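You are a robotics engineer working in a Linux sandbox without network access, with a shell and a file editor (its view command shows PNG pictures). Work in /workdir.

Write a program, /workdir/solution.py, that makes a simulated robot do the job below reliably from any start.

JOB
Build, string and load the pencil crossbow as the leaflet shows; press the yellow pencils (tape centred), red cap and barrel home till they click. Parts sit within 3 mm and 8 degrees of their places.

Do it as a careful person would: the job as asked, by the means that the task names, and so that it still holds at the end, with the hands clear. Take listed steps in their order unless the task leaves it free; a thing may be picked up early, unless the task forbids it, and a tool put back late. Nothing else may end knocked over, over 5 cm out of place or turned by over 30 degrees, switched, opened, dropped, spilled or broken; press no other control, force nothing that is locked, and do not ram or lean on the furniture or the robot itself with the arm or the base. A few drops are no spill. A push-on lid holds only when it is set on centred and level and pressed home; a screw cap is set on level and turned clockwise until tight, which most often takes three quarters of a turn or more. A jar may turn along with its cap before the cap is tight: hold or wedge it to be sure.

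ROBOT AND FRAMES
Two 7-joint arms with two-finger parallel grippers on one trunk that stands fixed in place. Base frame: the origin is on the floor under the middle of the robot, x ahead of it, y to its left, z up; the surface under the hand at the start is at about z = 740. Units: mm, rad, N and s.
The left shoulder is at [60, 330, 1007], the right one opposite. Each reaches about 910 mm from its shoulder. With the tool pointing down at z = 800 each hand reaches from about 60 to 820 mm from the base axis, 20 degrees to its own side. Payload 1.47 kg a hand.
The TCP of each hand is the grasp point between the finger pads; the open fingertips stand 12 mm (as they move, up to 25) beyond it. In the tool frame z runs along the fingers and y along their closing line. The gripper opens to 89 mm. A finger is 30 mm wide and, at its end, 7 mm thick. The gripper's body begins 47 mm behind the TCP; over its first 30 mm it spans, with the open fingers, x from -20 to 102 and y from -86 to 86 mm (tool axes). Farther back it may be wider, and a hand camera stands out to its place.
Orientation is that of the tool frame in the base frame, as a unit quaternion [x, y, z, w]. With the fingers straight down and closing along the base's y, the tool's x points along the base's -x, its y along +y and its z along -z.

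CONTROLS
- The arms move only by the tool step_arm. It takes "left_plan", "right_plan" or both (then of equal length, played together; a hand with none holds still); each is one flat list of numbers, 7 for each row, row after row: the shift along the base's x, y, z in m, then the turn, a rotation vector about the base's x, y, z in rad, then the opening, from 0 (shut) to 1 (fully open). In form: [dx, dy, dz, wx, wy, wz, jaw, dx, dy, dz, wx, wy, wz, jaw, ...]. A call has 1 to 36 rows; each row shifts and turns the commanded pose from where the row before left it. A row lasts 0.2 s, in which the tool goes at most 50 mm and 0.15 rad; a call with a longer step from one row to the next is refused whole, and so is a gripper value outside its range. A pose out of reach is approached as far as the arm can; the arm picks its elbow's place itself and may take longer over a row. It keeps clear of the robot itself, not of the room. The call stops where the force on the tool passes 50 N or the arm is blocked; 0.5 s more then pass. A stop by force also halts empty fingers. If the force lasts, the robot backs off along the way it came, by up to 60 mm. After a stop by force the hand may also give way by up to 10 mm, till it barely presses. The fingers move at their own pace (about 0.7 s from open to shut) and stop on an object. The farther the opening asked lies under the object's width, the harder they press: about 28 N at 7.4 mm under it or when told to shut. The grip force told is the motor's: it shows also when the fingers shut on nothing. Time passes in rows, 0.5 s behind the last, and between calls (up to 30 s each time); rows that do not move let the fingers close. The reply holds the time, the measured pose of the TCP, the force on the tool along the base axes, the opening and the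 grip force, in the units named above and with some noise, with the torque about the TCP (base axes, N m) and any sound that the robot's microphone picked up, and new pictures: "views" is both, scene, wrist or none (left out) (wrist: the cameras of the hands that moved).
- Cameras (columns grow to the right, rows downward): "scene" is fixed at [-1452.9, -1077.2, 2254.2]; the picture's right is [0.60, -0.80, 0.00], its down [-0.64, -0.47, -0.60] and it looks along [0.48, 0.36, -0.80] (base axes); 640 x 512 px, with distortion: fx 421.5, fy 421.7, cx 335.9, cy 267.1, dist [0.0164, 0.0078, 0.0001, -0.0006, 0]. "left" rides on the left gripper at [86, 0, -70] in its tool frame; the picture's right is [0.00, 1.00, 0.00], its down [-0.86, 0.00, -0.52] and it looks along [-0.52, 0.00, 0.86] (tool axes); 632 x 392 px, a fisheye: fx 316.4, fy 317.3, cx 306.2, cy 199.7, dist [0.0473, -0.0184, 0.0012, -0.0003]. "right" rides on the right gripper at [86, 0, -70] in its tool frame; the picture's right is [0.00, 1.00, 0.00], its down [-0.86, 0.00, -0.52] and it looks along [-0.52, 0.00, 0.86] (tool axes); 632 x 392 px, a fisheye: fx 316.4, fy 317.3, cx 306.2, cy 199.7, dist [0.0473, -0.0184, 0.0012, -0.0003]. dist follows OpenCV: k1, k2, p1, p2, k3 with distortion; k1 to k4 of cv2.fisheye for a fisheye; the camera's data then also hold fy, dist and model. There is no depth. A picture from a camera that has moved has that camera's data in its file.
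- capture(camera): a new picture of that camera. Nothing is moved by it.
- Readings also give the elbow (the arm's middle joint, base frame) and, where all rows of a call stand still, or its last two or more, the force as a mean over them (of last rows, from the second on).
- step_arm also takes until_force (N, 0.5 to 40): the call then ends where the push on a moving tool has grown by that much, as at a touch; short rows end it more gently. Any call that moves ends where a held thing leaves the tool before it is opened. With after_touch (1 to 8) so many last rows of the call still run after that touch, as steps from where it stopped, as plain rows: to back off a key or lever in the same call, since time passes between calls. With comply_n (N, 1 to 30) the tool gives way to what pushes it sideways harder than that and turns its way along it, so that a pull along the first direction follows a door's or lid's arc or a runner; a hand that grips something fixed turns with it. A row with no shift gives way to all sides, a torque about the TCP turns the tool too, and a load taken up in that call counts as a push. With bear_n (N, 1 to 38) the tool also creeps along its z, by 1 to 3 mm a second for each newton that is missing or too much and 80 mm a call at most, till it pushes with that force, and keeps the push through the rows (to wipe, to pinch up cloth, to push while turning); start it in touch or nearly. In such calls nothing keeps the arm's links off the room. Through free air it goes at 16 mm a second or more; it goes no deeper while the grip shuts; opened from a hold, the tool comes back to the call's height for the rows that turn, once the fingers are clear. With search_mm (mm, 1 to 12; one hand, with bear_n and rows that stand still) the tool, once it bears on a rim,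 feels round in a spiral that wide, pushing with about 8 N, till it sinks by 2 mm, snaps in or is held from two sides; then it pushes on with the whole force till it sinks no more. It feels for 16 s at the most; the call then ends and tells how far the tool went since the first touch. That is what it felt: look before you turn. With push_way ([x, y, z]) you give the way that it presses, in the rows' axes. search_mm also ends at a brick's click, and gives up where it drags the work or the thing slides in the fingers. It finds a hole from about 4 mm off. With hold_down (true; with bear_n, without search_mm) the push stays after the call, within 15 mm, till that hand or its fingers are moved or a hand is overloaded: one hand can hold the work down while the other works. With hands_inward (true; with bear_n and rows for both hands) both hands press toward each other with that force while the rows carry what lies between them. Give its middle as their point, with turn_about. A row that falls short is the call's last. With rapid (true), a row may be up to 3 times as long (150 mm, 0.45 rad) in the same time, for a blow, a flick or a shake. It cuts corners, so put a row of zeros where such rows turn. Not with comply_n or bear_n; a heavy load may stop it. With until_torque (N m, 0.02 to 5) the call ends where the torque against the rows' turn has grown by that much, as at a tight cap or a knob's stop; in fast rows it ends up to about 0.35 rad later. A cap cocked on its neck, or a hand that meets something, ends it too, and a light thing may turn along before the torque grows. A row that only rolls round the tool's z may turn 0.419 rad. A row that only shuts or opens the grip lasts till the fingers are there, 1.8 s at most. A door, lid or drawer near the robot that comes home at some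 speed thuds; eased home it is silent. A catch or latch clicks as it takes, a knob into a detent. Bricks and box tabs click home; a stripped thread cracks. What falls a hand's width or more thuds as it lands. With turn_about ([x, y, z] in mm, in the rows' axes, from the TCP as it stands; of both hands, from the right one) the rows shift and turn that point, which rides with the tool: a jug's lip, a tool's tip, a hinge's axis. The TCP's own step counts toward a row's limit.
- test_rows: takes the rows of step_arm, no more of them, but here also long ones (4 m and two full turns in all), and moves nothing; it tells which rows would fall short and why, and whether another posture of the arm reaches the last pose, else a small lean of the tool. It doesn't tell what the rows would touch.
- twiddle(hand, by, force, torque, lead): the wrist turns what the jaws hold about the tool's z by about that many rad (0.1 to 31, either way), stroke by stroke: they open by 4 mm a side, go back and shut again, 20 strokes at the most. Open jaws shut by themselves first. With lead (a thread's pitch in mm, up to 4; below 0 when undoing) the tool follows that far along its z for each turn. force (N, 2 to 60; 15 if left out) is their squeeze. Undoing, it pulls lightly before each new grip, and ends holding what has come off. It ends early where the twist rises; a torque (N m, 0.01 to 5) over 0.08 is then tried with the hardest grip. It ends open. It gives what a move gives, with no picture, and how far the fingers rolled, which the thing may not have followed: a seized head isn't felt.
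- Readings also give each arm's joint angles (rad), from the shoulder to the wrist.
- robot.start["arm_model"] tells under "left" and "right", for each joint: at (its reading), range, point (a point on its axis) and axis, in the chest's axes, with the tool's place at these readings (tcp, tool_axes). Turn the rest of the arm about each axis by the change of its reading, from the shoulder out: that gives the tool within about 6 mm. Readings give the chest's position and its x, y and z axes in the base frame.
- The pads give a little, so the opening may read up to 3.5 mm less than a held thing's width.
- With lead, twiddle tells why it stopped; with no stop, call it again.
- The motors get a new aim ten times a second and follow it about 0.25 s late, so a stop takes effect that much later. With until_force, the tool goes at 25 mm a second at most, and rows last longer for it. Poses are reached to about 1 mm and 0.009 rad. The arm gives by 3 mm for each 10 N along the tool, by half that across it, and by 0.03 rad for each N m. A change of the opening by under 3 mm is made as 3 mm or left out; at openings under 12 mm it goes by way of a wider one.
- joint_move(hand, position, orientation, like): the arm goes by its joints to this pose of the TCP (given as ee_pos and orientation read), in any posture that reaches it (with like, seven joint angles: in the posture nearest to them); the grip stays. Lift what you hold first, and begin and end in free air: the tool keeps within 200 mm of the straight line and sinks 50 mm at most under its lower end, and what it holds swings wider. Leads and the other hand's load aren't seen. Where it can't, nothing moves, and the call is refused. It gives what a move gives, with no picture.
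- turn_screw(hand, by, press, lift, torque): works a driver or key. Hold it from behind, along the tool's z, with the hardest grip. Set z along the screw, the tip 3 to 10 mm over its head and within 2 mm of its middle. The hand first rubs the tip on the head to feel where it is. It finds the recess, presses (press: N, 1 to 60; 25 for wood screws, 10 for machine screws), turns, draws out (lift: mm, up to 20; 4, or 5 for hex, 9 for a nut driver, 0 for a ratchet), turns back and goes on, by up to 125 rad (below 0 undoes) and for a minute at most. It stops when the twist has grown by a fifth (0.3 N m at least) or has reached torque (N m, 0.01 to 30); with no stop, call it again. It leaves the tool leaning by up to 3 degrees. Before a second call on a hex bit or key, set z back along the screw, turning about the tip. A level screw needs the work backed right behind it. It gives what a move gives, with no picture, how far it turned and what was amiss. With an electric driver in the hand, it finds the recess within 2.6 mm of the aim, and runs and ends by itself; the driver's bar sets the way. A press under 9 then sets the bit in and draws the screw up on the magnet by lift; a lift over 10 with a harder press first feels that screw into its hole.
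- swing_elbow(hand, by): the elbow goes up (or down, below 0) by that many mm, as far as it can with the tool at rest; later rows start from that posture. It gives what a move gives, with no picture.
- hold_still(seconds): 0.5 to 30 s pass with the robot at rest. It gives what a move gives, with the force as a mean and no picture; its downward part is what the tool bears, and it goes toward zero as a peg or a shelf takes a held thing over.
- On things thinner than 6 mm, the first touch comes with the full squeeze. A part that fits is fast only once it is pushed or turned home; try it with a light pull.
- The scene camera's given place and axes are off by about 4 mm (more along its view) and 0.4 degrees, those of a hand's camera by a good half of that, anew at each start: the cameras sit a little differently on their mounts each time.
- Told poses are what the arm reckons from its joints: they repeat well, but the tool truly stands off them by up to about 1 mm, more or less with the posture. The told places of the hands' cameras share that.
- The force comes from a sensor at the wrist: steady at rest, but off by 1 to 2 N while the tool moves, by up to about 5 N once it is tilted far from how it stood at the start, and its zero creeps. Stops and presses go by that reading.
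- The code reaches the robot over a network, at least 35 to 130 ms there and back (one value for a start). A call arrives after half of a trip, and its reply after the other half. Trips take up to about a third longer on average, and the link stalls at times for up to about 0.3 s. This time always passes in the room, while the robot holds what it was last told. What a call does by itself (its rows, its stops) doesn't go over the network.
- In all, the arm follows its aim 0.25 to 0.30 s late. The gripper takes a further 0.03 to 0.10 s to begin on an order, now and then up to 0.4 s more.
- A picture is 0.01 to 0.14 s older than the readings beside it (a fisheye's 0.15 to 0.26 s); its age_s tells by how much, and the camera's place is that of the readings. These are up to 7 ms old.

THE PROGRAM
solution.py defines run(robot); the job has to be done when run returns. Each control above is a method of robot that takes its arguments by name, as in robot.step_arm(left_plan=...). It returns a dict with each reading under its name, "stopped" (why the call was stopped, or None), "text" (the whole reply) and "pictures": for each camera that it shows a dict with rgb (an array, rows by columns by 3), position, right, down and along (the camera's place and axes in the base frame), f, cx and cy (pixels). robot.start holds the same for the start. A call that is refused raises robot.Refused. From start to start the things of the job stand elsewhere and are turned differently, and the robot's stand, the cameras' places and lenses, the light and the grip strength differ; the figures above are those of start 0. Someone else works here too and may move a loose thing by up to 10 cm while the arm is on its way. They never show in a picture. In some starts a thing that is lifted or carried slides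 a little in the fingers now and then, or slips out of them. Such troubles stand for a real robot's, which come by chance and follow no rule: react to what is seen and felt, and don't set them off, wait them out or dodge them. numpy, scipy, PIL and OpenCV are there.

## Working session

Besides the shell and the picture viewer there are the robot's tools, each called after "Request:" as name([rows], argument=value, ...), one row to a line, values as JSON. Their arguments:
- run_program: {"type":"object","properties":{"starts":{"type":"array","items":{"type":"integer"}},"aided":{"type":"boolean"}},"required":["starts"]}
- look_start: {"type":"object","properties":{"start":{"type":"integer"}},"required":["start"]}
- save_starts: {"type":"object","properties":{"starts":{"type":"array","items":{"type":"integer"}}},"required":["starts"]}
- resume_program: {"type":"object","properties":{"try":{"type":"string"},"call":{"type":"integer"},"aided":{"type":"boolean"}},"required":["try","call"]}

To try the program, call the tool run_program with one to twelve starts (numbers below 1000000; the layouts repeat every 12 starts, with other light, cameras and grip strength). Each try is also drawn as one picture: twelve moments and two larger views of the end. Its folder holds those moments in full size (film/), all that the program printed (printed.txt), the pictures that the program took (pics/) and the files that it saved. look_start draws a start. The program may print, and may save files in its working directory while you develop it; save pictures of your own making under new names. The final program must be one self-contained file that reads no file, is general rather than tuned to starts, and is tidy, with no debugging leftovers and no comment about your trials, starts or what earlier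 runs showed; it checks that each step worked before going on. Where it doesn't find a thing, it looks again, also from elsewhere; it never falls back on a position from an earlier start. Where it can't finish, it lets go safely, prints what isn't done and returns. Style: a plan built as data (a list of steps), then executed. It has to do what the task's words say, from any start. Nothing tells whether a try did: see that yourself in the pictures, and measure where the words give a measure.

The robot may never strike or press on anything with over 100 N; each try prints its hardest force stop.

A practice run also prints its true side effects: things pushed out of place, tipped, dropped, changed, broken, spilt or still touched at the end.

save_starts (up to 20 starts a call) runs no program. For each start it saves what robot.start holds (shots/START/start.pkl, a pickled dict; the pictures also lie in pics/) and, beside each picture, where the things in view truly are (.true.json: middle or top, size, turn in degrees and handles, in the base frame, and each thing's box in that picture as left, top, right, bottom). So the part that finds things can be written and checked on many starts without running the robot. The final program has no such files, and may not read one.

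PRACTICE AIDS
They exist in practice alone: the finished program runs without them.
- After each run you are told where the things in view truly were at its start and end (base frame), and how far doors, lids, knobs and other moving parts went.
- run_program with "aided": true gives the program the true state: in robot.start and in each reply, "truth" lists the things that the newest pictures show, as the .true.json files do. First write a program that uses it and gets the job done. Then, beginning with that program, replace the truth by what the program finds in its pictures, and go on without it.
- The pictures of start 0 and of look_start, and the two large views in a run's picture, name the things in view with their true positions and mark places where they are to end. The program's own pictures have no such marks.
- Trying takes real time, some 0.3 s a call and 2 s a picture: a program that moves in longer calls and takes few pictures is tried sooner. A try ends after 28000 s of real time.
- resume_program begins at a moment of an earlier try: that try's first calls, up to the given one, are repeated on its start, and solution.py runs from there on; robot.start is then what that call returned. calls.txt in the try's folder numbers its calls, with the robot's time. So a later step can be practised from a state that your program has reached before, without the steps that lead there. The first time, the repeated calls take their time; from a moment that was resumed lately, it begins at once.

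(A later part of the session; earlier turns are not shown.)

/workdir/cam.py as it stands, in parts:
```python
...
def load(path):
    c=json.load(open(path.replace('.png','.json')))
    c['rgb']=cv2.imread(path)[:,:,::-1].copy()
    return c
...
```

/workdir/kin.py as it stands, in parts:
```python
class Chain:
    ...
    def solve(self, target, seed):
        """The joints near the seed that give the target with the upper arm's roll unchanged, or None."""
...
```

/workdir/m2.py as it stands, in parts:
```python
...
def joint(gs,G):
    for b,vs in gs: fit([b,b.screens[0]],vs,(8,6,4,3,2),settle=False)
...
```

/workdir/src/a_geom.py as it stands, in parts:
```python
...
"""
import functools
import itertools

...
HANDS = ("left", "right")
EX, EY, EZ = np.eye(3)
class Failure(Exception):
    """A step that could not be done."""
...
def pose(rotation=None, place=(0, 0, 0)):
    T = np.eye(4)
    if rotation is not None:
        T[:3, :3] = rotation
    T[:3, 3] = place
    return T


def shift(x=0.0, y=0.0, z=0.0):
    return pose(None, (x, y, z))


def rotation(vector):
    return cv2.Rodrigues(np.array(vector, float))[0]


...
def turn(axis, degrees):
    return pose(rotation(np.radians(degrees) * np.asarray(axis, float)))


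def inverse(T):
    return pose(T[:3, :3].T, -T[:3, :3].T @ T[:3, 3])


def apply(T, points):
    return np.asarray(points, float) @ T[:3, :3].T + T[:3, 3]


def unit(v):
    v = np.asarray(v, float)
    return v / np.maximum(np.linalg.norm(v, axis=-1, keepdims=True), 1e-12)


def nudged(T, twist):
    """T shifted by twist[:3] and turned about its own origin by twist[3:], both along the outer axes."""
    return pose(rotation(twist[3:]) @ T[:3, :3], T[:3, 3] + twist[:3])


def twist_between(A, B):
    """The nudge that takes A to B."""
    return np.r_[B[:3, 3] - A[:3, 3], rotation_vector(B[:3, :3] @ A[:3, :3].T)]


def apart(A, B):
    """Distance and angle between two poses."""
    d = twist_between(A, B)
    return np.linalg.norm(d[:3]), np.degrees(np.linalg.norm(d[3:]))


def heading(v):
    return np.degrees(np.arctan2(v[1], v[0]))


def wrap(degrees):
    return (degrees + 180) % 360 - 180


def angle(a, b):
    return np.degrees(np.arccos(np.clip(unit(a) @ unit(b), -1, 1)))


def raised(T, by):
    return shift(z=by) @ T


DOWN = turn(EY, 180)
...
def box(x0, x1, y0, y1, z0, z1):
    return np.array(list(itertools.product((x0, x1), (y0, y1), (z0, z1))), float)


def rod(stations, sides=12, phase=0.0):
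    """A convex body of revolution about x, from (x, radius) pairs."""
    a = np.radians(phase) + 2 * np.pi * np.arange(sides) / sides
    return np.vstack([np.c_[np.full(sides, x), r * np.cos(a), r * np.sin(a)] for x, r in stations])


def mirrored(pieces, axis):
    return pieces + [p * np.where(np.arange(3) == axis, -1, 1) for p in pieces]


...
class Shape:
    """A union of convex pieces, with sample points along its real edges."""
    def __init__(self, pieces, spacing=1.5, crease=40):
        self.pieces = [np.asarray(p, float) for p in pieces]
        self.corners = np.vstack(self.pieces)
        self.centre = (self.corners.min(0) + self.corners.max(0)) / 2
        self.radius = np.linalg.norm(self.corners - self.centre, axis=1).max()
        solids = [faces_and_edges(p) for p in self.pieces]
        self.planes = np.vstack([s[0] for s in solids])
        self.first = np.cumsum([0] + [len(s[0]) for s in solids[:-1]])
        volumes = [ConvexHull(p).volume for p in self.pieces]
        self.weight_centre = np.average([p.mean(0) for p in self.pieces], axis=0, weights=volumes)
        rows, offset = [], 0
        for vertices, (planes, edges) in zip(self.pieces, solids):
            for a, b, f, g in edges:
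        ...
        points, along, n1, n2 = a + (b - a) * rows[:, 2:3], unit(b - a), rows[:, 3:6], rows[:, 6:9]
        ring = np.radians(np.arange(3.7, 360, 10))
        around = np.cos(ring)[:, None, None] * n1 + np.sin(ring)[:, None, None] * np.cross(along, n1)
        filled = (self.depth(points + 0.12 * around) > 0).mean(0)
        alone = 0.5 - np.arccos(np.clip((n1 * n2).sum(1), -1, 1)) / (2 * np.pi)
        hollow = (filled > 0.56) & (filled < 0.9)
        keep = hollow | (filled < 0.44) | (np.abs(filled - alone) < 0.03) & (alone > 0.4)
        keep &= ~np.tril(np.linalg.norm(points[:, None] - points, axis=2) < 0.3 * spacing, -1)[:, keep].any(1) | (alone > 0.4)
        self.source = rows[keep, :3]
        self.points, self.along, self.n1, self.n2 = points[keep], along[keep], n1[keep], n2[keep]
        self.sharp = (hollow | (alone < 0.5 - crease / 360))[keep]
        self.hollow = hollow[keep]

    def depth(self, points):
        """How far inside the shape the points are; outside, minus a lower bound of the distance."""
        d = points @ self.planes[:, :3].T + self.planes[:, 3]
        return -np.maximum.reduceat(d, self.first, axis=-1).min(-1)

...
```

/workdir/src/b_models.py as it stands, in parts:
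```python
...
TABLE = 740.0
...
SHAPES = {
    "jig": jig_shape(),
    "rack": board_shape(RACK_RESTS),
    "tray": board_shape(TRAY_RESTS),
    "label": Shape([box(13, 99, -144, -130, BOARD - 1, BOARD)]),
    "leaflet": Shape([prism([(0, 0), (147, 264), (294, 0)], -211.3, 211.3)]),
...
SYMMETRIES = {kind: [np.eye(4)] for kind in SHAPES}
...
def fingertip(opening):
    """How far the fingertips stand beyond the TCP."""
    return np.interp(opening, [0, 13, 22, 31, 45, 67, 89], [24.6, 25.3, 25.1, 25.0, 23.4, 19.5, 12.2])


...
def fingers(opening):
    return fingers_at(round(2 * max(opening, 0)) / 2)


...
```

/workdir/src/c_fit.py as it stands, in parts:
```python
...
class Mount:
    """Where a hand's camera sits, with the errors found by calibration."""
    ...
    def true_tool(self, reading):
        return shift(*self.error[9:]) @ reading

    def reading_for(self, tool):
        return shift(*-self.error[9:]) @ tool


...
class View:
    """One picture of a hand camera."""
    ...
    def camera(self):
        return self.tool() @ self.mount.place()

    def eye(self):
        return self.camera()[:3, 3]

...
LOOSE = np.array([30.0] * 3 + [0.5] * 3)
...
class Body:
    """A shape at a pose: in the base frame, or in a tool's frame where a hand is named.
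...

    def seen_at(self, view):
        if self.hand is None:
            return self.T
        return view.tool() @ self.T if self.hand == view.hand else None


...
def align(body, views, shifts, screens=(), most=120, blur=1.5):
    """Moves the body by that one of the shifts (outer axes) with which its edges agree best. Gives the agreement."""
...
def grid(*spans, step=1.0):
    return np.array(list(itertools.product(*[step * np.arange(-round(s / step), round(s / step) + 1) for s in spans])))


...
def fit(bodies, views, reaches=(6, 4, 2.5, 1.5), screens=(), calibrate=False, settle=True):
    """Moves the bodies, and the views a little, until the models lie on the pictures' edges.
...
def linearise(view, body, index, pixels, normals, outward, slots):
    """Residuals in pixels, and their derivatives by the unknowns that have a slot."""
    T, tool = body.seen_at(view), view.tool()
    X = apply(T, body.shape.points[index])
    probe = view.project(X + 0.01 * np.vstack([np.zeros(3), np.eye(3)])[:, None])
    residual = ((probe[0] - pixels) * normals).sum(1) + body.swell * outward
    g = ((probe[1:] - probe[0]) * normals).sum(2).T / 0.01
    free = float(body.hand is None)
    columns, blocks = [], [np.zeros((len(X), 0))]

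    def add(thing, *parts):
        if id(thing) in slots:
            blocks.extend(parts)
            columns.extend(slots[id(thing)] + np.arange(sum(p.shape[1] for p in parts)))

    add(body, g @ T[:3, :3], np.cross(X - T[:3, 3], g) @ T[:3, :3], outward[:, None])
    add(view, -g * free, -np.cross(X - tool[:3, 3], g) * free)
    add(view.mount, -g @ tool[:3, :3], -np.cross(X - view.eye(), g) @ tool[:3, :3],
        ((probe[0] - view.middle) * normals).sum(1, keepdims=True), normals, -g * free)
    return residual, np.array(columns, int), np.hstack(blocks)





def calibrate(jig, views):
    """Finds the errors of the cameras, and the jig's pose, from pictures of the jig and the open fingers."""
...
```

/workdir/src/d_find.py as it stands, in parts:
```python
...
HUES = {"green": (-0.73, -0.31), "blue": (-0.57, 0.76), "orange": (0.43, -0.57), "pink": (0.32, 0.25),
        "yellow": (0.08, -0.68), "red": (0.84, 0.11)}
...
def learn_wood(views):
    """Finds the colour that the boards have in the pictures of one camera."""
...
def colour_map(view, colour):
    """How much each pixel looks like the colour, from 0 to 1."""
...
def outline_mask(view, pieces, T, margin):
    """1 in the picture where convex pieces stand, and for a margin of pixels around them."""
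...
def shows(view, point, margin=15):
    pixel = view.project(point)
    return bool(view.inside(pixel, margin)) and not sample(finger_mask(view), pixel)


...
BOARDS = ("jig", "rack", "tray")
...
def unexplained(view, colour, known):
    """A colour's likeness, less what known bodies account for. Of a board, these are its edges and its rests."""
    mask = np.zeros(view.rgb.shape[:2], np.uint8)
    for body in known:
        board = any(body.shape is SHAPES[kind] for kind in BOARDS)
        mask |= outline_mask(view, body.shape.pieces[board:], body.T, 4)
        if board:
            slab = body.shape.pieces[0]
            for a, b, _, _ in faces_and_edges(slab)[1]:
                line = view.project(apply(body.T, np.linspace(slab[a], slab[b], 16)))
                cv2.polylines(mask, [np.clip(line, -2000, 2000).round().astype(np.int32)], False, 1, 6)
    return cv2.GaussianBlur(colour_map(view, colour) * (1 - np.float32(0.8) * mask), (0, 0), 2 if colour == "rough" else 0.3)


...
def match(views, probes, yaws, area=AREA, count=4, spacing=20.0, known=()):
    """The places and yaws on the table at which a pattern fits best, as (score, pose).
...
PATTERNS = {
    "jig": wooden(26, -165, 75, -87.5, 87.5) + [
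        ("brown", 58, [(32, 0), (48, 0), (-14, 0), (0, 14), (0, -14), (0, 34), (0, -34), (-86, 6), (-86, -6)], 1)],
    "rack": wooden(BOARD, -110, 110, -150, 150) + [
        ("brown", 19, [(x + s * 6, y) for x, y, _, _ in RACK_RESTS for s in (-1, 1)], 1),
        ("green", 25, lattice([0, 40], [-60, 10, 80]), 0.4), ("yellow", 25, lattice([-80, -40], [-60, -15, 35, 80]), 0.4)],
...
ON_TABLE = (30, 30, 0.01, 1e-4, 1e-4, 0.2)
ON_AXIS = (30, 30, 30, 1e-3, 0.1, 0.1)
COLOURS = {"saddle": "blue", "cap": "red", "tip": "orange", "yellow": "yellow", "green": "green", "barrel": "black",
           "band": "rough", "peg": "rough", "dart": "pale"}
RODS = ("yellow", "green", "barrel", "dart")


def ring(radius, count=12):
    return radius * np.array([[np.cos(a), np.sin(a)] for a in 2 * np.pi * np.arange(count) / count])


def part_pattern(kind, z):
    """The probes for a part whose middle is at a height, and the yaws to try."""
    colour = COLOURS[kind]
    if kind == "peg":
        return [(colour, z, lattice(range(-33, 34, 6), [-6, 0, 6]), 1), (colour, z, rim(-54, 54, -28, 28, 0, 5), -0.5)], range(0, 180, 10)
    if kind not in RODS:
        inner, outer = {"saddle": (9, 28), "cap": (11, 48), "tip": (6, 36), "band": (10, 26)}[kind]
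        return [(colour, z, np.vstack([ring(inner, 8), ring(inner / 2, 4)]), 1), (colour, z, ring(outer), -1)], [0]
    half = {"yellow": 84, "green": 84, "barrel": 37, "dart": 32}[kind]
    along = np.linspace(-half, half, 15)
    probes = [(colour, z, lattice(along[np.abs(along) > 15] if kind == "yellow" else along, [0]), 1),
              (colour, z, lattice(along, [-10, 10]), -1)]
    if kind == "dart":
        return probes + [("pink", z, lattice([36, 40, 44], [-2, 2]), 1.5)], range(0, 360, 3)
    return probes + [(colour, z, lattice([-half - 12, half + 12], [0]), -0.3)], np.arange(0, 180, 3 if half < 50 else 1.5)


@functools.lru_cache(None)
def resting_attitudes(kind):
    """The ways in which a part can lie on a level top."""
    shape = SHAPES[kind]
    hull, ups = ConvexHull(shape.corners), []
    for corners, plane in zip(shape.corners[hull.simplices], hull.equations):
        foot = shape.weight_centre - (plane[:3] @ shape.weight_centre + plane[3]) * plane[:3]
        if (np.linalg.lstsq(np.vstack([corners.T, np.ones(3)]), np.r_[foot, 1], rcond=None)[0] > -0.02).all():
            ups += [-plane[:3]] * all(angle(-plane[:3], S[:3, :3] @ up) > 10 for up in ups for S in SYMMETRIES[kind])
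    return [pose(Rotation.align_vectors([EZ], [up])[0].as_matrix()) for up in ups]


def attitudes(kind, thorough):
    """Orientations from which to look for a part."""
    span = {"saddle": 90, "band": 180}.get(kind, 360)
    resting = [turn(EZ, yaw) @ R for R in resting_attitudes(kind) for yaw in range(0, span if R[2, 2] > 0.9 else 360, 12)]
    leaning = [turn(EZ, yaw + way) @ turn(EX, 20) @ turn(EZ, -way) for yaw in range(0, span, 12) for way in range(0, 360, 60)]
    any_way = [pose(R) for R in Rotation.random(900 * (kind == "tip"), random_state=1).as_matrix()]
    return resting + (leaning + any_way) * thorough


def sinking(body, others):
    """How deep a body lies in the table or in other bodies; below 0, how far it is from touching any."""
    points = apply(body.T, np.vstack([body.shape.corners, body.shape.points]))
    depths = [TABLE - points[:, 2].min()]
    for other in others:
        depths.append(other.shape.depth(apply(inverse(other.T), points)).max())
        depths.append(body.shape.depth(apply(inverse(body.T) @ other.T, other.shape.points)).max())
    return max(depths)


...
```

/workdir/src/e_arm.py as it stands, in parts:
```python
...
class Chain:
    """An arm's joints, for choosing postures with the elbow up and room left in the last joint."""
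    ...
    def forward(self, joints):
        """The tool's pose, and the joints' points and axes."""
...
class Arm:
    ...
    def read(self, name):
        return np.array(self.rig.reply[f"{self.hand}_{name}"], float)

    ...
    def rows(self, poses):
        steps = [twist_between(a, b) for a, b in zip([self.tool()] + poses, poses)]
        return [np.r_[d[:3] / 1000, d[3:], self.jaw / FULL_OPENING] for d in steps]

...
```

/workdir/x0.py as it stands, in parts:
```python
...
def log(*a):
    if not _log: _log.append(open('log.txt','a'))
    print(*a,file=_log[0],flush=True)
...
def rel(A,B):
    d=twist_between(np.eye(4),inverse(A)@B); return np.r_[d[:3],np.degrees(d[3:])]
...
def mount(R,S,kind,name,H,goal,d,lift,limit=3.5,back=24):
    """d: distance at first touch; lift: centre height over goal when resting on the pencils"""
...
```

```bash
cd /workdir && python - <<'E'
def sub(f,a,b):
    s=open(f).read(); assert s.count(a)==1,(f,a,s.count(a)); open(f,'w').write(s.replace(a,b))
def between_(f,a,b,new):
    s=open(f).read(); i=s.index(a); j=s.index(b,i) if b else len(s); open(f,'w').write(s[:i]+new+s[j:])
A,B,C,D,E_='src/a_geom.py','src/b_models.py','src/c_fit.py','src/d_find.py','src/e_arm.py'
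sub(A,"import functools\n","import collections\nimport functools\n")
sub(A,"        self.radius = np","        self.half = np.ptp(self.corners, axis=0) / 2\n        self.radius = np")
sub(A,"        self.source = rows[keep, :3]\n","")
sub(A,"        self.hollow = hollow[keep]\n","        self.hollow = hollow[keep]\n        self.skin = np.vstack([self.corners, self.points])\n")
between_(B,"@functools.lru_cache(None)\ndef hand_shape",None,'''@functools.lru_cache(None)
def knuckles(opening):
    """The fingers' parts behind their plates."""
    gap, end = opening / 2, fingertip(opening)
    return Shape(mirrored([box(-10.5, 10.5, gap + 6.75, gap + 11.5, end - 45, end - 9), box(-17, 17, 0, gap + 28, -47, end - 45)], 1), 3)


@functools.lru_cache(None)
def palm(opening):
    """The gripper's body with its camera and the wrist, a little larger than they are."""
    wide = 65 + 0.27 * opening
    return Shape([box(-24, 24, -wide, wide, -77, -45), box(-44, 44, -wide, wide, -150, -75), box(24, 108, -24, 24, -107, -45),
                  apply(turn(EY, 90), rod([(150, 57), (290, 57)], 8))], 8)


def hand_shapes(opening):
    return [fingers(opening), knuckles(round(opening)), palm(30 * np.ceil(opening / 30))]
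''')
sub(C,"    def seen_at(self, view):","""    def middle(self):
        return apply(self.T, self.shape.centre)

    def heights(self):
        z = self.shape.corners @ self.T[2, :3] + self.T[2, 3]
        return z.min(), z.max()

    def seen_at(self, view):""")
sub(C,"np.hstack(blocks)\n\n\n\n\n\n","np.hstack(blocks)\n\n\n")
sub(D,"        board = any(body.shape is SHAPES[kind] for kind in BOARDS)\n","        board = body.kind in BOARDS\n")
between_(D,"def attitudes(","def sinking(",'''def attitudes(kind, spot, thorough):
    """Orientations from which to look for a part."""
    if kind in RODS:
        slopes = (0, 5, -5, 10, -10, 16, -16, 24, -24) if thorough else (0,)
        return [turn(EZ, heading(spot[:3, 0]) + yaw) @ turn(EY, slope) for yaw in (0, -2, 2) for slope in slopes]
    span = {"saddle": 90, "band": 180}.get(kind, 360)
    resting = [turn(EZ, yaw) @ R for R in resting_attitudes(kind) for yaw in range(0, span if R[2, 2] > 0.9 else 360, 12)]
    leaning = [turn(EZ, yaw + way) @ turn(EX, 20) @ turn(EZ, -way) for yaw in range(0, span, 12) for way in range(0, 360, 60)]
    any_way = [pose(R) for R in Rotation.random(900 * (kind == "tip"), random_state=1).as_matrix()]
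    return resting + (leaning + any_way) * thorough


''')
between_(D,"def sinking(",None,'''def gap(a, b, limit):
    """How far apart two bodies are, up to a limit; below 0 where they overlap."""
    if np.linalg.norm(a.middle() - b.middle()) < a.shape.radius + b.shape.radius + limit:
        for one, other in ((a, b), (b, a)):
            points = apply(inverse(other.T) @ one.T, one.shape.skin)
            points = points[(np.abs(points - other.shape.centre) < other.shape.half + limit).all(1)]
            if len(points):
                limit = min(limit, -other.shape.depth(points).max())
    return limit


def clearance(body, others, limit):
    """How far a body is from the table and from other bodies, up to a limit."""
    low = body.heights()[0]
    limit = min(limit, low - TABLE)
    for other in others:
        if other.heights()[1] > low - limit:
            limit = gap(body, other, limit)
    return limit


def judge(part, place, views, screens):
    """Rates a fitted pose by its edges, by the colour that it covers and by whether the part could lie so."""
    part.agreement = align(part, views, np.zeros((1, 3)), screens, most=None, blur=0.8)
    part.merit = part.score + part.agreement
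    if part.kind not in RODS:
        free = clearance(part, screens, 15)
        part.merit -= 0.2 * max(-free - 1.5, 0) + 0.02 * max(free - 2, 0)
        for view in views if part.colour in HUES else []:
            mask = outline_mask(view, part.shape.pieces, part.T, 0)
            near = outline_mask(view, [place + box(*[-0.9 * part.shape.radius, 0.9 * part.shape.radius] * 3)], np.eye(4), 0)
            like = colour_map(view, part.colour)
            part.merit += (like * mask).sum() / (np.maximum(like * near, mask).sum() + 1) / len(views)
    return part


def levelled(part):
    """The nearest pose in which a part stands upright, if there is one within 25 degrees."""
    up = max((part.T[:3, :3] @ S[:3, 2] for S in SYMMETRIES[part.kind]), key=lambda up: up[2])
    if part.kind in RODS or angle(up, EZ) > 25:
        return None
    return nudged(part.T, np.r_[0, 0, 0, unit(np.cross(up, EZ)) * np.radians(angle(up, EZ))])


def recognise(kind, spot, views, screens, thorough):
    """The best fitting pose of a part that was sighted at a spot."""
    shape, place, seeds, fits = SHAPES[kind], spot[:3, 3], [], []
    scale = np.mean([v.focal[0] / np.linalg.norm(v.eye() - place) for v in views])
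    shifts = grid(*{"peg": (14, 8, 8), "cap": (10, 6, 6)}.get(kind, (6, 6, 6)), step=2)

    def refine(T, spread=ON_AXIS if kind in RODS else LOOSE):
        part = Part(kind, T, spread)
        align(part, views, grid(3, 3, 3), screens)
        fits.append(judge(fit([part], views, (max(2.5 * scale, 3), 3, 2, 1.5), screens, settle=False), place, views, screens))

    for R in attitudes(kind, spot, thorough):
        part = Part(kind, shift(*place) @ R @ shift(*-anchor(kind)))
        moves = apply(R, shifts)
        moves[:, 2] = np.maximum(moves[:, 2], TABLE - 2 - part.heights()[0])
        seeds.append((align(part, views, moves, most=None if kind in RODS else 100, blur=max(1.5, round(1.2 * scale))), part.T))
    for _, T in sorted(seeds, key=lambda seed: -seed[0])[:12 if thorough and kind not in RODS else 4]:
        refine(T)
    if kind == "tip":
        best = max(fits, key=lambda part: part.merit).T
        for yaw, flip in itertools.product((0, 90, 180, 270), (0, 180)):
            refine(best @ turn(EZ, yaw) @ turn(EX, flip))
    for part in sorted(fits, key=lambda part: -part.merit)[:3]:
        if levelled(part) is not None:
            refine(levelled(part), LEVEL)
            fits[-1].merit += 0.06 if part.colour == "rough" else 0.015
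    return max(fits, key=lambda part: part.merit)


def sight(kind, views, area, known, heights, count=1):
    """The spots within an area that look most like a part, known bodies apart."""
    masks = [b for b in known if COLOURS[kind] in ("rough", "black") or b.kind not in BOARDS]
    masks += [Part("label", b.T) for b in masks if b.kind in ("rack", "tray")]
    matches = [(score, raised(T, z)) for z in heights for score, T in match(views, *part_pattern(kind, z), area, count, 32, masks)]
    spots = []
    for score, T in sorted(matches, key=lambda m: -m[0]):
        if score > 0.2 and all(np.linalg.norm((T - other)[:2, 3]) > 28 for other in spots):
            log("      sight", kind, round(score, 2), T[:3, 3])
            spots.append(T)
    return spots[:count]


def identify(kind, spots, views, known, thorough):
    """The best fit of a part at any of the spots, or None where no view shows them."""
    fits = []
    for spot in spots:
        near = sorted((v for v in views if shows(v, spot[:3, 3])), key=lambda v: np.linalg.norm(v.eye() - spot[:3, 3]))[:3]
        if near:
            fits.append(recognise(kind, spot, near, known, thorough))
            log("      fit", kind, fits[-1].middle(), "tilt", round(angle(fits[-1].T[:3, 2], EZ)), np.array([fits[-1].score, fits[-1].agreement, fits[-1].merit]))
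    return max(fits, key=lambda part: part.merit if thorough else part.agreement, default=None)


def find_furniture(kind, views, taken):
    """The jig, a board or the leaflet, in pictures of the whole table."""
    for _, T in match(views, PATTERNS[kind], range(-45, 46, 2) if kind == "leaflet" else range(0, 360, 3), spacing=60):
        body = Part(kind, T, ON_TABLE)
        if all(np.linalg.norm(body.middle() - other.middle()) > 150 for other in taken):
            return fit([body], views, (12, 8, 5, 3) if kind == "jig" else (6, 4, 3, 2), taken, settle=False)
    raise Failure(f"the {kind} was not found")
''')
sub(D,'''RODS = ("yellow", "green", "barrel", "dart")
''','''RODS = ("yellow", "green", "barrel", "dart")
LEAST_SCORE = collections.defaultdict(lambda: 0.45, peg=0.33, dart=0.4)


class Part(Body):
    """A body of a known kind."""

    def __init__(self, kind, T, spread=None, hand=None):
        super().__init__(SHAPES[kind], T, spread, hand, COLOURS.get(kind))
        self.kind = kind

    def spot(self):
        return self.T @ shift(*anchor(self.kind))

    def convincing(self):
        return self.score > LEAST_SCORE[self.kind]


def anchor(kind):
    """The point of a part at which its pattern is sighted."""
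    return SHAPES[kind].centre if kind in ("peg", "dart") else SHAPES[kind].weight_centre
''')
sub(D,"ON_AXIS = ","LEVEL = (30, 30, 30, 1e-4, 1e-4, 0.5)\nON_AXIS = ")
E
cat > t.py <<'E'
from dev import *
import pickle
st=pickle.load(open('shots/0/start.pkl','rb'))
for h in HANDS:
    c=Chain(st,h); print(c.range.T); T,p,a=c.forward(np.array(st[h+'_joint angles'])); print(p,T[:3,3],st[h+'_elbow'])
for s in (1,2,5,7,13,26): 
    st=pickle.load(open(f'shots/{s}/start.pkl','rb')); print(st['left_ee_pos'],st['right_ee_pos'],st['left_joint angles'],st['right_joint angles'],st['chest position'])
t=time.time(); hs=hand_shapes(33); print(time.time()-t,[len(s.skin) for s in hs])
E
echo 'def log(*a): print(*a) if VERB else None
VERB=0' >> dev.py; python t.py
```

```text
[[-3.05 -2.02 -3.05 -0.05 -3.05 -1.66 -3.05]
 [ 3.05  2.06  3.05  3.16  3.05  3.11  3.05]]
[[  60.07  329.92 1006.9 ]
 [  60.07  329.92 1006.9 ]
 [   5.08  481.   1251.82]
 [  52.8   469.05 1269.99]
 [ 376.3   333.64 1287.85]
 [ 376.3   333.64 1287.85]
 [ 443.29  297.83 1190.77]] [ 443.38  297.97 1040.97] [53.0, 469.1, 1270.0]
[[-3.05 -2.02 -3.05 -0.05 -3.05 -1.66 -3.05]
 [ 3.05  2.06  3.05  3.16  3.05  3.11  3.05]]
[[  60.33 -330.08 1006.9 ]
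 [  60.33 -330.08 1006.9 ]
 [  49.79 -422.47 1284.77]
 [  94.47 -396.82 1294.96]
 [ 378.36 -197.32 1241.01]
 [ 378.36 -197.32 1241.01]
 [ 437.9  -149.92 1144.09]] [ 437.9  -149.78  994.29] [93.9, -397.0, 1295.1]
[380.1, 94.4, 1086.6] [406.5, -221.4, 1092.0] [0.873, -0.279, -0.202, 1.979, -0.056, 1.436, -2.454] [1.37, -0.609, -0.763, 2.044, -0.407, 1.566, -2.433] [-0.1, 0.0, 1006.9]
[445.9, 123.9, 1058.7] [418.4, -271.2, 1057.7] [0.717, -0.145, -0.209, 1.932, -0.03, 1.353, -2.623] [1.503, -0.831, -0.904, 2.119, -0.621, 1.613, -2.379] [0.1, 0.2, 1007.1]
[436.1, 154.8, 999.8] [446.0, -233.3, 1090.6] [0.691, -0.209, -0.236, 2.162, -0.052, 1.183, -2.662] [1.703, -0.733, -0.991, 1.923, -0.597, 1.658, -2.344] [0.0, -0.0, 1007.0]
[487.0, 391.1, 990.6] [502.3, -95.8, 1033.8] [-1.447, -0.403, 1.155, 2.108, 0.389, 1.23, 2.681] [0.119, 0.075, 0.384, 1.768, -0.031, 1.302, -2.634] [-0.1, -0.1, 1007.0]
[507.4, 95.1, 1029.9] [436.2, -264.4, 1089.0] [0.099, 0.098, 0.405, 1.752, -0.04, 1.3, -2.627] [1.564, -0.752, -0.932, 1.979, -0.583, 1.655, -2.412] [0.0, 0.1, 1006.9]
[453.8, 91.8, 995.1] [442.2, -301.7, 989.7] [0.492, -0.049, 0.051, 2.014, 0.002, 1.175, -2.599] [1.262, -0.623, -0.981, 2.257, -0.525, 1.304, -2.609] [-0.2, 0.0, 1006.9]
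0.056122779846191406 [840, 400, 530]
```

```bash
cd /workdir && cat > src/e_arm.py <<'E'
# ---------------------------------------------------------------- moving the arms

FULL_OPENING = 89.0
SHOULDER = {"left": np.array([60.0, 330.0, 1007.0]), "right": np.array([60.0, -330.0, 1007.0])}
PARK = {"left": shift(300, 440, 1060) @ turn(EZ, 180) @ DOWN, "right": shift(300, -440, 1060) @ turn(EZ, 180) @ DOWN}
WRIST, REACH = 247.0, 730.0


def stance(T):
    """A tool pose as place, lean from the vertical (a rotation vector) and yaw."""
    axis = np.cross(-EZ, T[:3, 2])
    lean = unit(axis) * np.arctan2(np.linalg.norm(axis), -T[2, 2])
    return np.r_[T[:3, 3], lean, heading(-rotation(-lean) @ T[:3, 0])]


def from_stance(s):
    return pose(rotation(s[3:6]), s[:3]) @ turn(EZ, s[6]) @ DOWN


def leaning(yaw, toward, degrees):
    """A tool orientation whose fingers point some degrees off the vertical, toward a heading."""
    return turn(EZ, toward) @ turn(EY, -degrees) @ turn(EZ, yaw - toward) @ DOWN


def between(stances, mm, rad):
    """Poses along straight legs through the stances, no farther apart than the given steps."""
    poses = []
    for a, b in zip(stances, stances[1:]):
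        d = b - a
        turning = np.hypot(np.linalg.norm(d[3:6]), np.radians(d[6]) * (1 + 0.3 * np.linalg.norm(a[3:6] + b[3:6])))
        count = int(np.ceil(max(np.linalg.norm(d[:3]) / mm, turning / rad, 1e-3)))
        poses += [from_stance(a + d * (k + 1) / count) for k in range(count)]
    return poses


class Chain:
    """An arm's joints, for choosing postures with the elbow up and room left in every joint."""

    def __init__(self, start, hand):
        self.hand, model = hand, start["arm_model"][hand]
        chest = pose(np.array(start["chest axes"], float).T, start["chest position"])
        self.at, self.range = np.array(model["at"]), np.array(model["range"])
        self.points, self.axes = apply(chest, model["point"]), unit(np.array(model["axis"]) @ chest[:3, :3].T)
        self.tool = chest @ pose(Rotation.from_matrix(np.array(model["tool_axes"]).T).as_matrix(), model["tcp"])

    def forward(self, joints):
        """The tool's pose, and the joints' points and axes."""
        T, points, axes = np.eye(4), [], []
        for point, axis, change in zip(self.points, self.axes, joints - self.at):
            points.append(apply(T, point))
            axes.append(T[:3, :3] @ axis)
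            R = rotation(axis * change)
            T = T @ pose(R, point - R @ point)
        return T @ self.tool, np.array(points), np.array(axes)

    def links(self, joints):
        """Points along the arm from the elbow to the hand."""
        T, points, _ = self.forward(joints)
        line = [points[3], points[5], apply(T, [0, 0, -WRIST]), points[6]]
        return np.vstack([np.linspace(a, b, 10) for a, b in zip(line, line[1:])])

    def posture(self, target):
        """Elbow-up joint angles for a tool pose, or None where it lies at or beyond the arm's limits."""
        offset = apply(target, [0, 0, -WRIST]) - SHOULDER[self.hand]
        if np.linalg.norm(offset) > REACH:
            return None
        side = -1 if self.hand == "left" else 1
        joints, free = np.array([side * np.radians(heading(offset)), 0.2, 0, 2, 0, 1, 0]), [0, 1, 3, 4, 5, 6]
        for _ in range(30):
            T, points, axes = self.forward(joints)
            miss = twist_between(T, target) * [1, 1, 1, 300, 300, 300]
            if np.linalg.norm(miss) < 0.5:
                joints[6] = np.radians(wrap(np.degrees(joints[6])))
                spare = np.ptp(self.range, axis=1) / 2 - np.abs(joints - self.range.mean(1))
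                return joints if joints[3] > 0.3 and abs(joints[5]) > 0.2 and spare.min() > 0.15 else None
            J = np.hstack([np.cross(axes, T[:3, 3] - points), 300 * axes])[free].T
            step = np.linalg.solve(J.T @ J + 30 * np.eye(6), J.T @ miss)
            joints[free] += step / max(1, np.abs(step).max() / 0.5)
        return None


class Arm:
    """One arm with its gripper and camera. Poses are the tool's true ones, as far as they are known."""

    def __init__(self, rig, hand):
        self.rig, self.hand = rig, hand
        self.mount = Mount(self.reading(), rig.robot.start["pictures"][hand])
        self.chain = Chain(rig.robot.start, hand)
        self.jaw = FULL_OPENING
        self.load, self.width = None, 0.0

    def read(self, name):
        return np.array(self.rig.reply[f"{self.hand}_{name}"], float)

    def reading(self):
        return pose(Rotation.from_quat(self.read("orientation")).as_matrix(), self.read("ee_pos"))

    def tool(self):
        return self.mount.true_tool(self.reading())

    def opening(self):
        return float(self.read("opening"))

    def force(self):
        return self.read("contact_force")

    def joints(self):
        return self.read("joint angles")

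    def bearing(self, point):
        return heading(point - SHOULDER[self.hand])

    def stances(self, targets):
        """The stances from here through the targets, each yaw taken the way that the last joint can go."""
        side = 1 if self.hand == "left" else -1
        path = [stance(self.tool())]
        middle = path[0][6] - self.bearing(path[0][:3]) - side * np.degrees(self.joints()[6])
        for T in targets:
            s = stance(T)
            centre = middle + self.bearing(s[:3])
            short = path[-1][6] + wrap(s[6] - path[-1][6])
            s[6] = short if abs(short - path[-1][6]) < 12 or abs(short - centre) < 180 else centre + wrap(s[6] - centre)
            path.append(s)
        return path

    def row(self, twist):
        return np.r_[twist[:3] / 1000, twist[3:], self.jaw / FULL_OPENING]

    def rows(self, poses):
        return [self.row(twist_between(a, b)) for a, b in zip([self.tool()] + poses, poses)]

    def still(self, count):
        return [self.row(np.zeros(6))] * count

    def plan(self, rows):
        return {self.hand + "_plan": [float(x) for row in rows for x in row]}

    def reaches(self, targets):
        """Whether the arm can go through all the targets from where it is."""
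        rows = self.rows(between(self.stances(targets), 150, 0.45))
        try:
            return "every row is in reach" in self.rig.robot.test_rows(**self.plan(rows[:36]))["text"]
        except self.rig.robot.Refused:
            return False

    def play(self, rows, **options):
        """Sends rows. Gives the reason why they were stopped, if they were."""
        for k in range(0, len(rows), 36):
            self.rig.take(self.rig.robot.step_arm(**self.plan(rows[k:k + 36]), **options))
            if self.rig.reply["stopped"]:
                break
        return self.rig.reply["stopped"]

    def move(self, *targets, mm=45.0, rad=0.135, rest=0, **options):
        return self.play(self.rows(between(self.stances(targets), mm, rad)) + self.still(rest), **options)

    def swing(self, T, joints):
        """Goes to a pose in free air by the joints. Tells whether it got there."""
        told = self.mount.reading_for(T)
        try:
            self.rig.take(self.rig.robot.joint_move(
                hand=self.hand, position=told[:3, 3].tolist(), like=joints.tolist(),
                orientation=Rotation.from_matrix(told[:3, :3]).as_quat().tolist()))
        except self.rig.robot.Refused as refusal:
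            log("   refused", refusal)
            return False
        return self.at(T)

    def at(self, T):
        distance, degrees = apart(self.tool(), T)
        return distance < 6 and degrees < 4

    def settle(self, target, within=0.25):
        """Creeps up to a nearby pose until the readings agree with it."""
        for _ in range(4):
            if max(apart(self.tool(), target)) < within:
                break
            self.move(target, mm=10, rest=1)

    def lift(self, by, **options):
        return self.move(raised(self.tool(), by), mm=15, **options)

    def feel(self):
        self.play(self.still(3))
        return self.force()

    def set_jaw(self, opening):
        if opening != self.jaw:
            self.jaw = opening
            self.play(self.still(2))

    def look(self):
        picture = self.rig.robot.capture(camera=self.hand)["pictures"][self.hand]
        return View(self.hand, self.mount, picture, self.read("ee_pos"), self.opening())


class Rig:
    """The robot, its last readings and the clicks that it has heard."""

    def __init__(self, robot):
        self.robot, self.reply, self.clicks = robot, robot.start, 0
        self.arms = {hand: Arm(self, hand) for hand in HANDS}

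    def take(self, reply):
        self.reply = reply
        self.clicks += any(word in str(reply.get("heard")) for word in ("snap", "click"))

    def other(self, arm):
        return self.arms["left" if arm.hand == "right" else "right"]
E
cat > src/f_cell.py <<'E'
# ---------------------------------------------------------------- knowing the table, and getting about over it

# x, y, z and yaw of the hands' views of the whole table
SURVEY = {"left": [(330, 400, 990, 36), (560, 400, 1045, 32), (560, 130, 1045, 2), (330, 130, 990, 0)],
          "right": [(330, -340, 990, -26), (560, -340, 1045, -25), (560, -100, 1045, 0), (330, -80, 990, 0)]}
# Views of one point: turn and lean of the hand, then the point's polar angle, side angle and distance from the camera
CALIBRATION = [(0, 0, 20, 0, 200), (0, 25, 25, 0, 170), (55, 0, 30, 20, 150), (115, 0, 35, -15, 150), (175, 0, 35, 10, 150)]
CLOSE_UP = [(0, 0, 18, -28, 165), (0, 0, 18, 28, 165), (0, 0, 40, 0, 165)]
ROD_VIEWS = [(0, 0, 24, -22, 195), (0, 0, 24, 22, 195)]
CHECK_VIEWS = [(0, 0, 22, -25, 160), (0, 0, 22, 25, 160)]
SEARCH_ORDER = ("saddle", "cap", "tip", "yellow", "green", "barrel", "dart", "peg", "band")
SLIDING = (5, 5, 0.01, 1e-4, 1e-4, 0.04)


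def around(point, reach):
    return point[0] - reach, point[0] + reach, point[1] - reach, point[1] + reach


def lifted(hand, T, z):
    """A tool pose brought up to a height, and in toward the shoulder as far as the arm's reach asks."""
    T = raised(T, max(z - T[2, 3], 0))
    wrist = apply(T, [0, 0, -WRIST]) - SHOULDER[hand]
    excess = np.linalg.norm(wrist[:2]) - np.sqrt(max((REACH - 8) ** 2 - wrist[2] ** 2, 0))
    return shift(*-unit(wrist[:2]) * max(excess, 0)) @ T


class Cell:
    """What is known of the things on the table: the furniture, the loose parts and those that are built in."""

    def __init__(self, robot, kinds):
        self.rig = Rig(robot)
        self.arms = self.rig.arms
        self.kinds = kinds
        self.furniture, self.built, self.loose = {}, {}, []
        self.decoys, self.spoilt = [], []
        self.surveys = self.misses = 0
        self.holder = None

    def bodies(self, without=()):
        return [b for b in [*self.furniture.values(), *self.built.values(), *self.loose] if b not in without]

    def jig(self):
        return self.furniture["jig"].T

    def move_furniture(self, kind, T):
        log("      moved", kind, rel(self.furniture[kind].T, T))
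        for part in self.built.values() if kind == "jig" else ():
            part.T = T @ inverse(self.jig()) @ part.T
        self.furniture[kind].T = T

    # ------------------------------------------------------------ free room

    def room(self, arm, T, opening, limit=12.0, load=None, without=()):
        """How far the hand at a pose, with its load, is from all else, up to a limit."""
        other = self.rig.other(arm)
        obstacles = self.bodies(without) + [Body(shape, other.tool()) for shape in hand_shapes(other.opening())]
        for mover in [Body(shape, T) for shape in hand_shapes(opening)] + ([Body(load.shape, T @ load.T)] if load else []):
            limit = clearance(mover, obstacles, limit)
            if limit < 0:
                break
        return limit

    def free(self, arm, poses, margin):
        """Whether the hand can go through poses, keeping as much of a margin as it has at their ends."""
        def room(T):
            return self.room(arm, T, arm.opening(), margin, arm.load)

        least = min(room(arm.tool()), max(room(poses[-1]), 1.0)) - 1
        return all(room(T) > least for T in poses)

    # ------------------------------------------------------------ travel

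    def follow(self, arm, path, **pace):
        """Goes along straight legs, if they are free and in reach. Tells whether it got to their end."""
        if not self.free(arm, between(arm.stances(path), 12, 0.1), 14) or not arm.reaches(path):
            return False
        arm.move(*path, rest=2, **pace)
        self.check_load(arm)
        return arm.at(path[-1])

    def glide(self, arm, target):
        here = arm.tool()
        near = apart(here, target)[0] < 200
        low = max(here[2, 3], target[2, 3], TABLE + 80)
        paths = [[lifted(arm.hand, here, z), lifted(arm.hand, target, z), target] for z in low + np.array([0, 20, 40, 70, 110])]
        return any(self.follow(arm, path) for path in [[target]] * bool(near) + paths)

    def swing(self, arm, target):
        for z in TABLE + np.array([140, 210, 290]):
            start, end = lifted(arm.hand, arm.tool(), z), lifted(arm.hand, target, z)
            joints = arm.chain.posture(end)
            if joints is None:
                continue
            if not arm.at(start):
                arm.move(start)
                self.check_load(arm)
            if self.free(arm, [arm.chain.forward(q)[0] for q in np.linspace(arm.joints(), joints, 40)], 25):
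                arrived = arm.swing(end, joints)
                self.check_load(arm)
                if arrived:
                    return self.follow(arm, [target])
        return False

    def travel(self, arm, target, opening=None):
        """Takes a hand through free air to a pose: by the joints where it is far, but low down with a load."""
        other = self.rig.other(arm)
        if self.holder is None and target is not PARK[arm.hand]:
            self.park(other)
        if opening is not None and opening < arm.jaw and self.room(arm, arm.tool(), opening) > 3:
            arm.set_jaw(opening)
        distance, degrees = apart(arm.tool(), target)
        ways = [self.glide, self.swing] if arm.load or distance < 250 and degrees < 45 else [self.swing, self.glide]
        if not any(way(arm, target) for way in ways):
            log("   no direct way", stance(arm.tool()), stance(target))
            if not self.swing(arm, PARK[arm.hand]) or not any(way(arm, target) for way in ways):
                raise Failure(f"the {arm.hand} hand found no way to its aim")
        if opening is not None:
            arm.set_jaw(opening)

    def park(self, arm):
        if not arm.at(PARK[arm.hand]):
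            self.travel(arm, PARK[arm.hand])

    def check_load(self, arm):
        """Where the load has left the fingers, notes where to look for it."""
        if arm.load and arm.opening() < 0.5 * arm.width:
            part, arm.load = Part(arm.load.kind, arm.tool() @ arm.load.T), None
            part.T = raised(part.T, TABLE + 15 - part.middle()[2])
            self.loose.append(part)
            raise Failure(f"the {part.kind} slipped out of the fingers")

    # ------------------------------------------------------------ looking

    def viewpoint(self, arm, point, yaw, lean, polar, side, distance):
        """A tool pose that is free and in reach, from which the camera sees a point as nearly as it can the way asked."""
        ray = unit([-np.sin(np.radians(polar)), np.tan(np.radians(side)), np.cos(np.radians(polar))])
        for farther, more in sorted(itertools.product((0, 20, 45), (0, 10, 20, 30)), key=sum):
            R = leaning(yaw, arm.bearing(point), lean + more)
            T = shift(*point - apply(R, arm.mount.place()[:3, 3] + (distance + farther) * ray)) @ R
            if self.room(arm, T, FULL_OPENING, 16) > 15 and arm.chain.posture(T) is not None:
                return T
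        return None

    def inspect(self, arm, point, wishes, yaws=None):
        """Pictures of a point. After a miss they are taken from another side."""
        if self.holder is None:
            self.park(self.rig.other(arm))
        side = 1 if arm.hand == "left" else -1
        if yaws is None:
            yaws = [arm.bearing(point) + 180 + a for a in np.roll([0, 110, -110, 55, -55, 150, -150], -self.misses)]
            if np.linalg.norm(arm.tool()[:3, 3] - point) < 150 and self.misses % 2 == 0:
                yaws.insert(0, stance(arm.tool())[6])
        choices = ([self.viewpoint(arm, point, yaw + side * wish[0], *wish[1:]) for wish in wishes] for yaw in yaws)
        best = []
        for poses in choices:
            best = max(best, [T for T in poses if T is not None], key=len)
            if len(best) == len(wishes):
                break
        if not best:
            raise Failure("a place can't be seen from anywhere")
        views = []
        for T in best:
            self.travel(arm, T, FULL_OPENING)
            views.append(arm.look())
        return views

    def refit(self, kind, views, screens=(), reach=3):
        """Finds a piece of furniture again near where it was. Tells whether it was there."""
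        known = self.furniture[kind]
        body, screens = Part(kind, known.T, SLIDING), self.bodies([known]) + list(screens)
        align(body, views, grid(reach, reach, 0), screens, most=400)
        fit([body], views, (4, 3, 2, 1.5), screens)
        log("      refit", kind, round(body.score, 2), round(body.support))
        if body.score > 0.42 and body.support > 80:
            self.move_furniture(kind, body.T)
            return True
        return False

    def survey(self):
        """Looks over the whole table, and finds the furniture and all parts that aren't built in."""
        views = []
        for hand, places in SURVEY.items():
            for x, y, z, yaw in places:
                self.travel(self.arms[hand], shift(x, y, z) @ turn(EZ, yaw) @ DOWN, FULL_OPENING)
                views.append(self.arms[hand].look())
            learn_wood(views[-len(places):])
        self.loose = []
        for kind in BOARDS + ("leaflet",):
            if kind not in self.furniture:
                self.furniture[kind] = find_furniture(kind, views, self.bodies())
                log("   furniture", kind, self.furniture[kind].middle(), round(heading(self.furniture[kind].T[:3, 0]), 1), round(self.furniture[kind].score, 2))
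            elif kind in BOARDS and not self.refit(kind, views, reach=8):
                self.move_furniture(kind, find_furniture(kind, views, [b for b in self.furniture.values() if b.kind != kind]).T)
        if not self.surveys:
            self.calibrate()
            for kind in BOARDS[1:]:
                self.refit(kind, views)
        self.spot_parts(views)
        self.surveys += 1

    def calibrate(self):
        point, views = apply(self.jig(), [-10, 0, 55]), []
        for hand, side in (("right", -1), ("left", 1)):
            arm = self.arms[hand]
            views += self.inspect(arm, point, CALIBRATION, [arm.bearing(point) + side * a for a in (30, 50, 75)])
        jig = calibrate(Part("jig", self.jig(), ON_TABLE), views)
        log("   calibrated", round(jig.score, 2), [arm.mount.error for arm in self.arms.values()])
        if not jig.convincing():
            self.furniture = {}
            raise Failure("the jig was not made out")
        self.move_furniture("jig", jig.T)

    def spot_parts(self, views):
        corners = np.vstack([apply(self.furniture[kind].T, SHAPES[kind].corners) for kind in BOARDS])
        (x0, y0, _), (x1, y1, _) = corners.min(0), corners.max(0)
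        area = AREA if self.surveys > 1 else (x0 - 15, x1 + 200, y0 - 130, y1 + 60)
        for kind in SEARCH_ORDER:
            usual = 25 if kind in RODS else 17
            heights = (usual, 5, 33, 45, 57, 69) if self.surveys else (usual,)
            for _ in range(self.kinds.count(kind) - sum(part.kind == kind for part in self.built.values())):
                known = self.bodies() + [d for d in self.decoys if d.kind == kind][-2:]
                spots = sight(kind, views, area, known, heights, 5 if kind == "peg" else 1)
                part = identify(kind, spots, views, self.bodies(), False)
                self.loose += [part] if part else []

    def make_out(self, guess, views, reach):
        """The part at or near a guess in close pictures, or None."""
        known, spot = self.bodies([guess]), guess.spot()
        spots = sight(guess.kind, views, around(spot[:3, 3], reach), known, range(5, 76, 7))
        if guess.colour == "rough" and not (spots and apart(spots[0], spot)[0] < 5):
            spots.append(spot)
        part = identify(guess.kind, spots, views, known, True)
        return fit([part], views, (2, 1.5), known) if part and part.convincing() else None

    def study(self, guess, arm):
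        """Takes a close look at a loose part, and at those next to it. Gives the part as it truly lies, or None."""
        for _ in range(3):
            views = self.inspect(arm, guess.middle(), ROD_VIEWS if guess.kind in RODS else CLOSE_UP)
            for kind in BOARDS:
                if gap(guess, self.furniture[kind], 40) < 40:
                    self.refit(kind, views)
            part = self.make_out(guess, views, 18) or self.make_out(guess, views, 140)
            self.loose.remove(guess)
            if part is None:
                self.decoys.append(guess)
                self.misses += 1
                return None
            self.loose.append(part)
            if np.linalg.norm(part.middle() - guess.middle()) < 30:
                break
            guess = part
        for k, other in enumerate(self.loose):
            if other is not part and gap(part, other, 26) < 26:
                self.loose[k] = self.make_out(other, views, 12) or other
        log("   studied", part.kind, part.middle(), "tilt", round(angle(part.T[:3, 2], EZ), 1), "yaw", round(heading(part.T[:3, 0]), 1), round(part.score, 2), TRUTH(part))
        return part

    def locate(self, kind, hands, near):
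        """A loose part of a kind, freshly studied: the one nearest to a point."""
        for _ in range(7):
            guesses = [part for part in self.loose if part.kind == kind]
            if not guesses:
                self.survey()
                continue
            guess = min(guesses, key=lambda part: np.linalg.norm(part.middle() - near))
            part = self.study(guess, self.handiest(guess.middle(), hands))
            if part:
                return part
        raise Failure(f"no {kind} was found")

    def handiest(self, point, hands=HANDS):
        """The arm that reaches a point best, those named being preferred."""
        return self.arms[min(HANDS, key=lambda h: np.linalg.norm((point - SHOULDER[h])[:2]) - 250 * (h in hands))]
E
```

```text
(no output)
```

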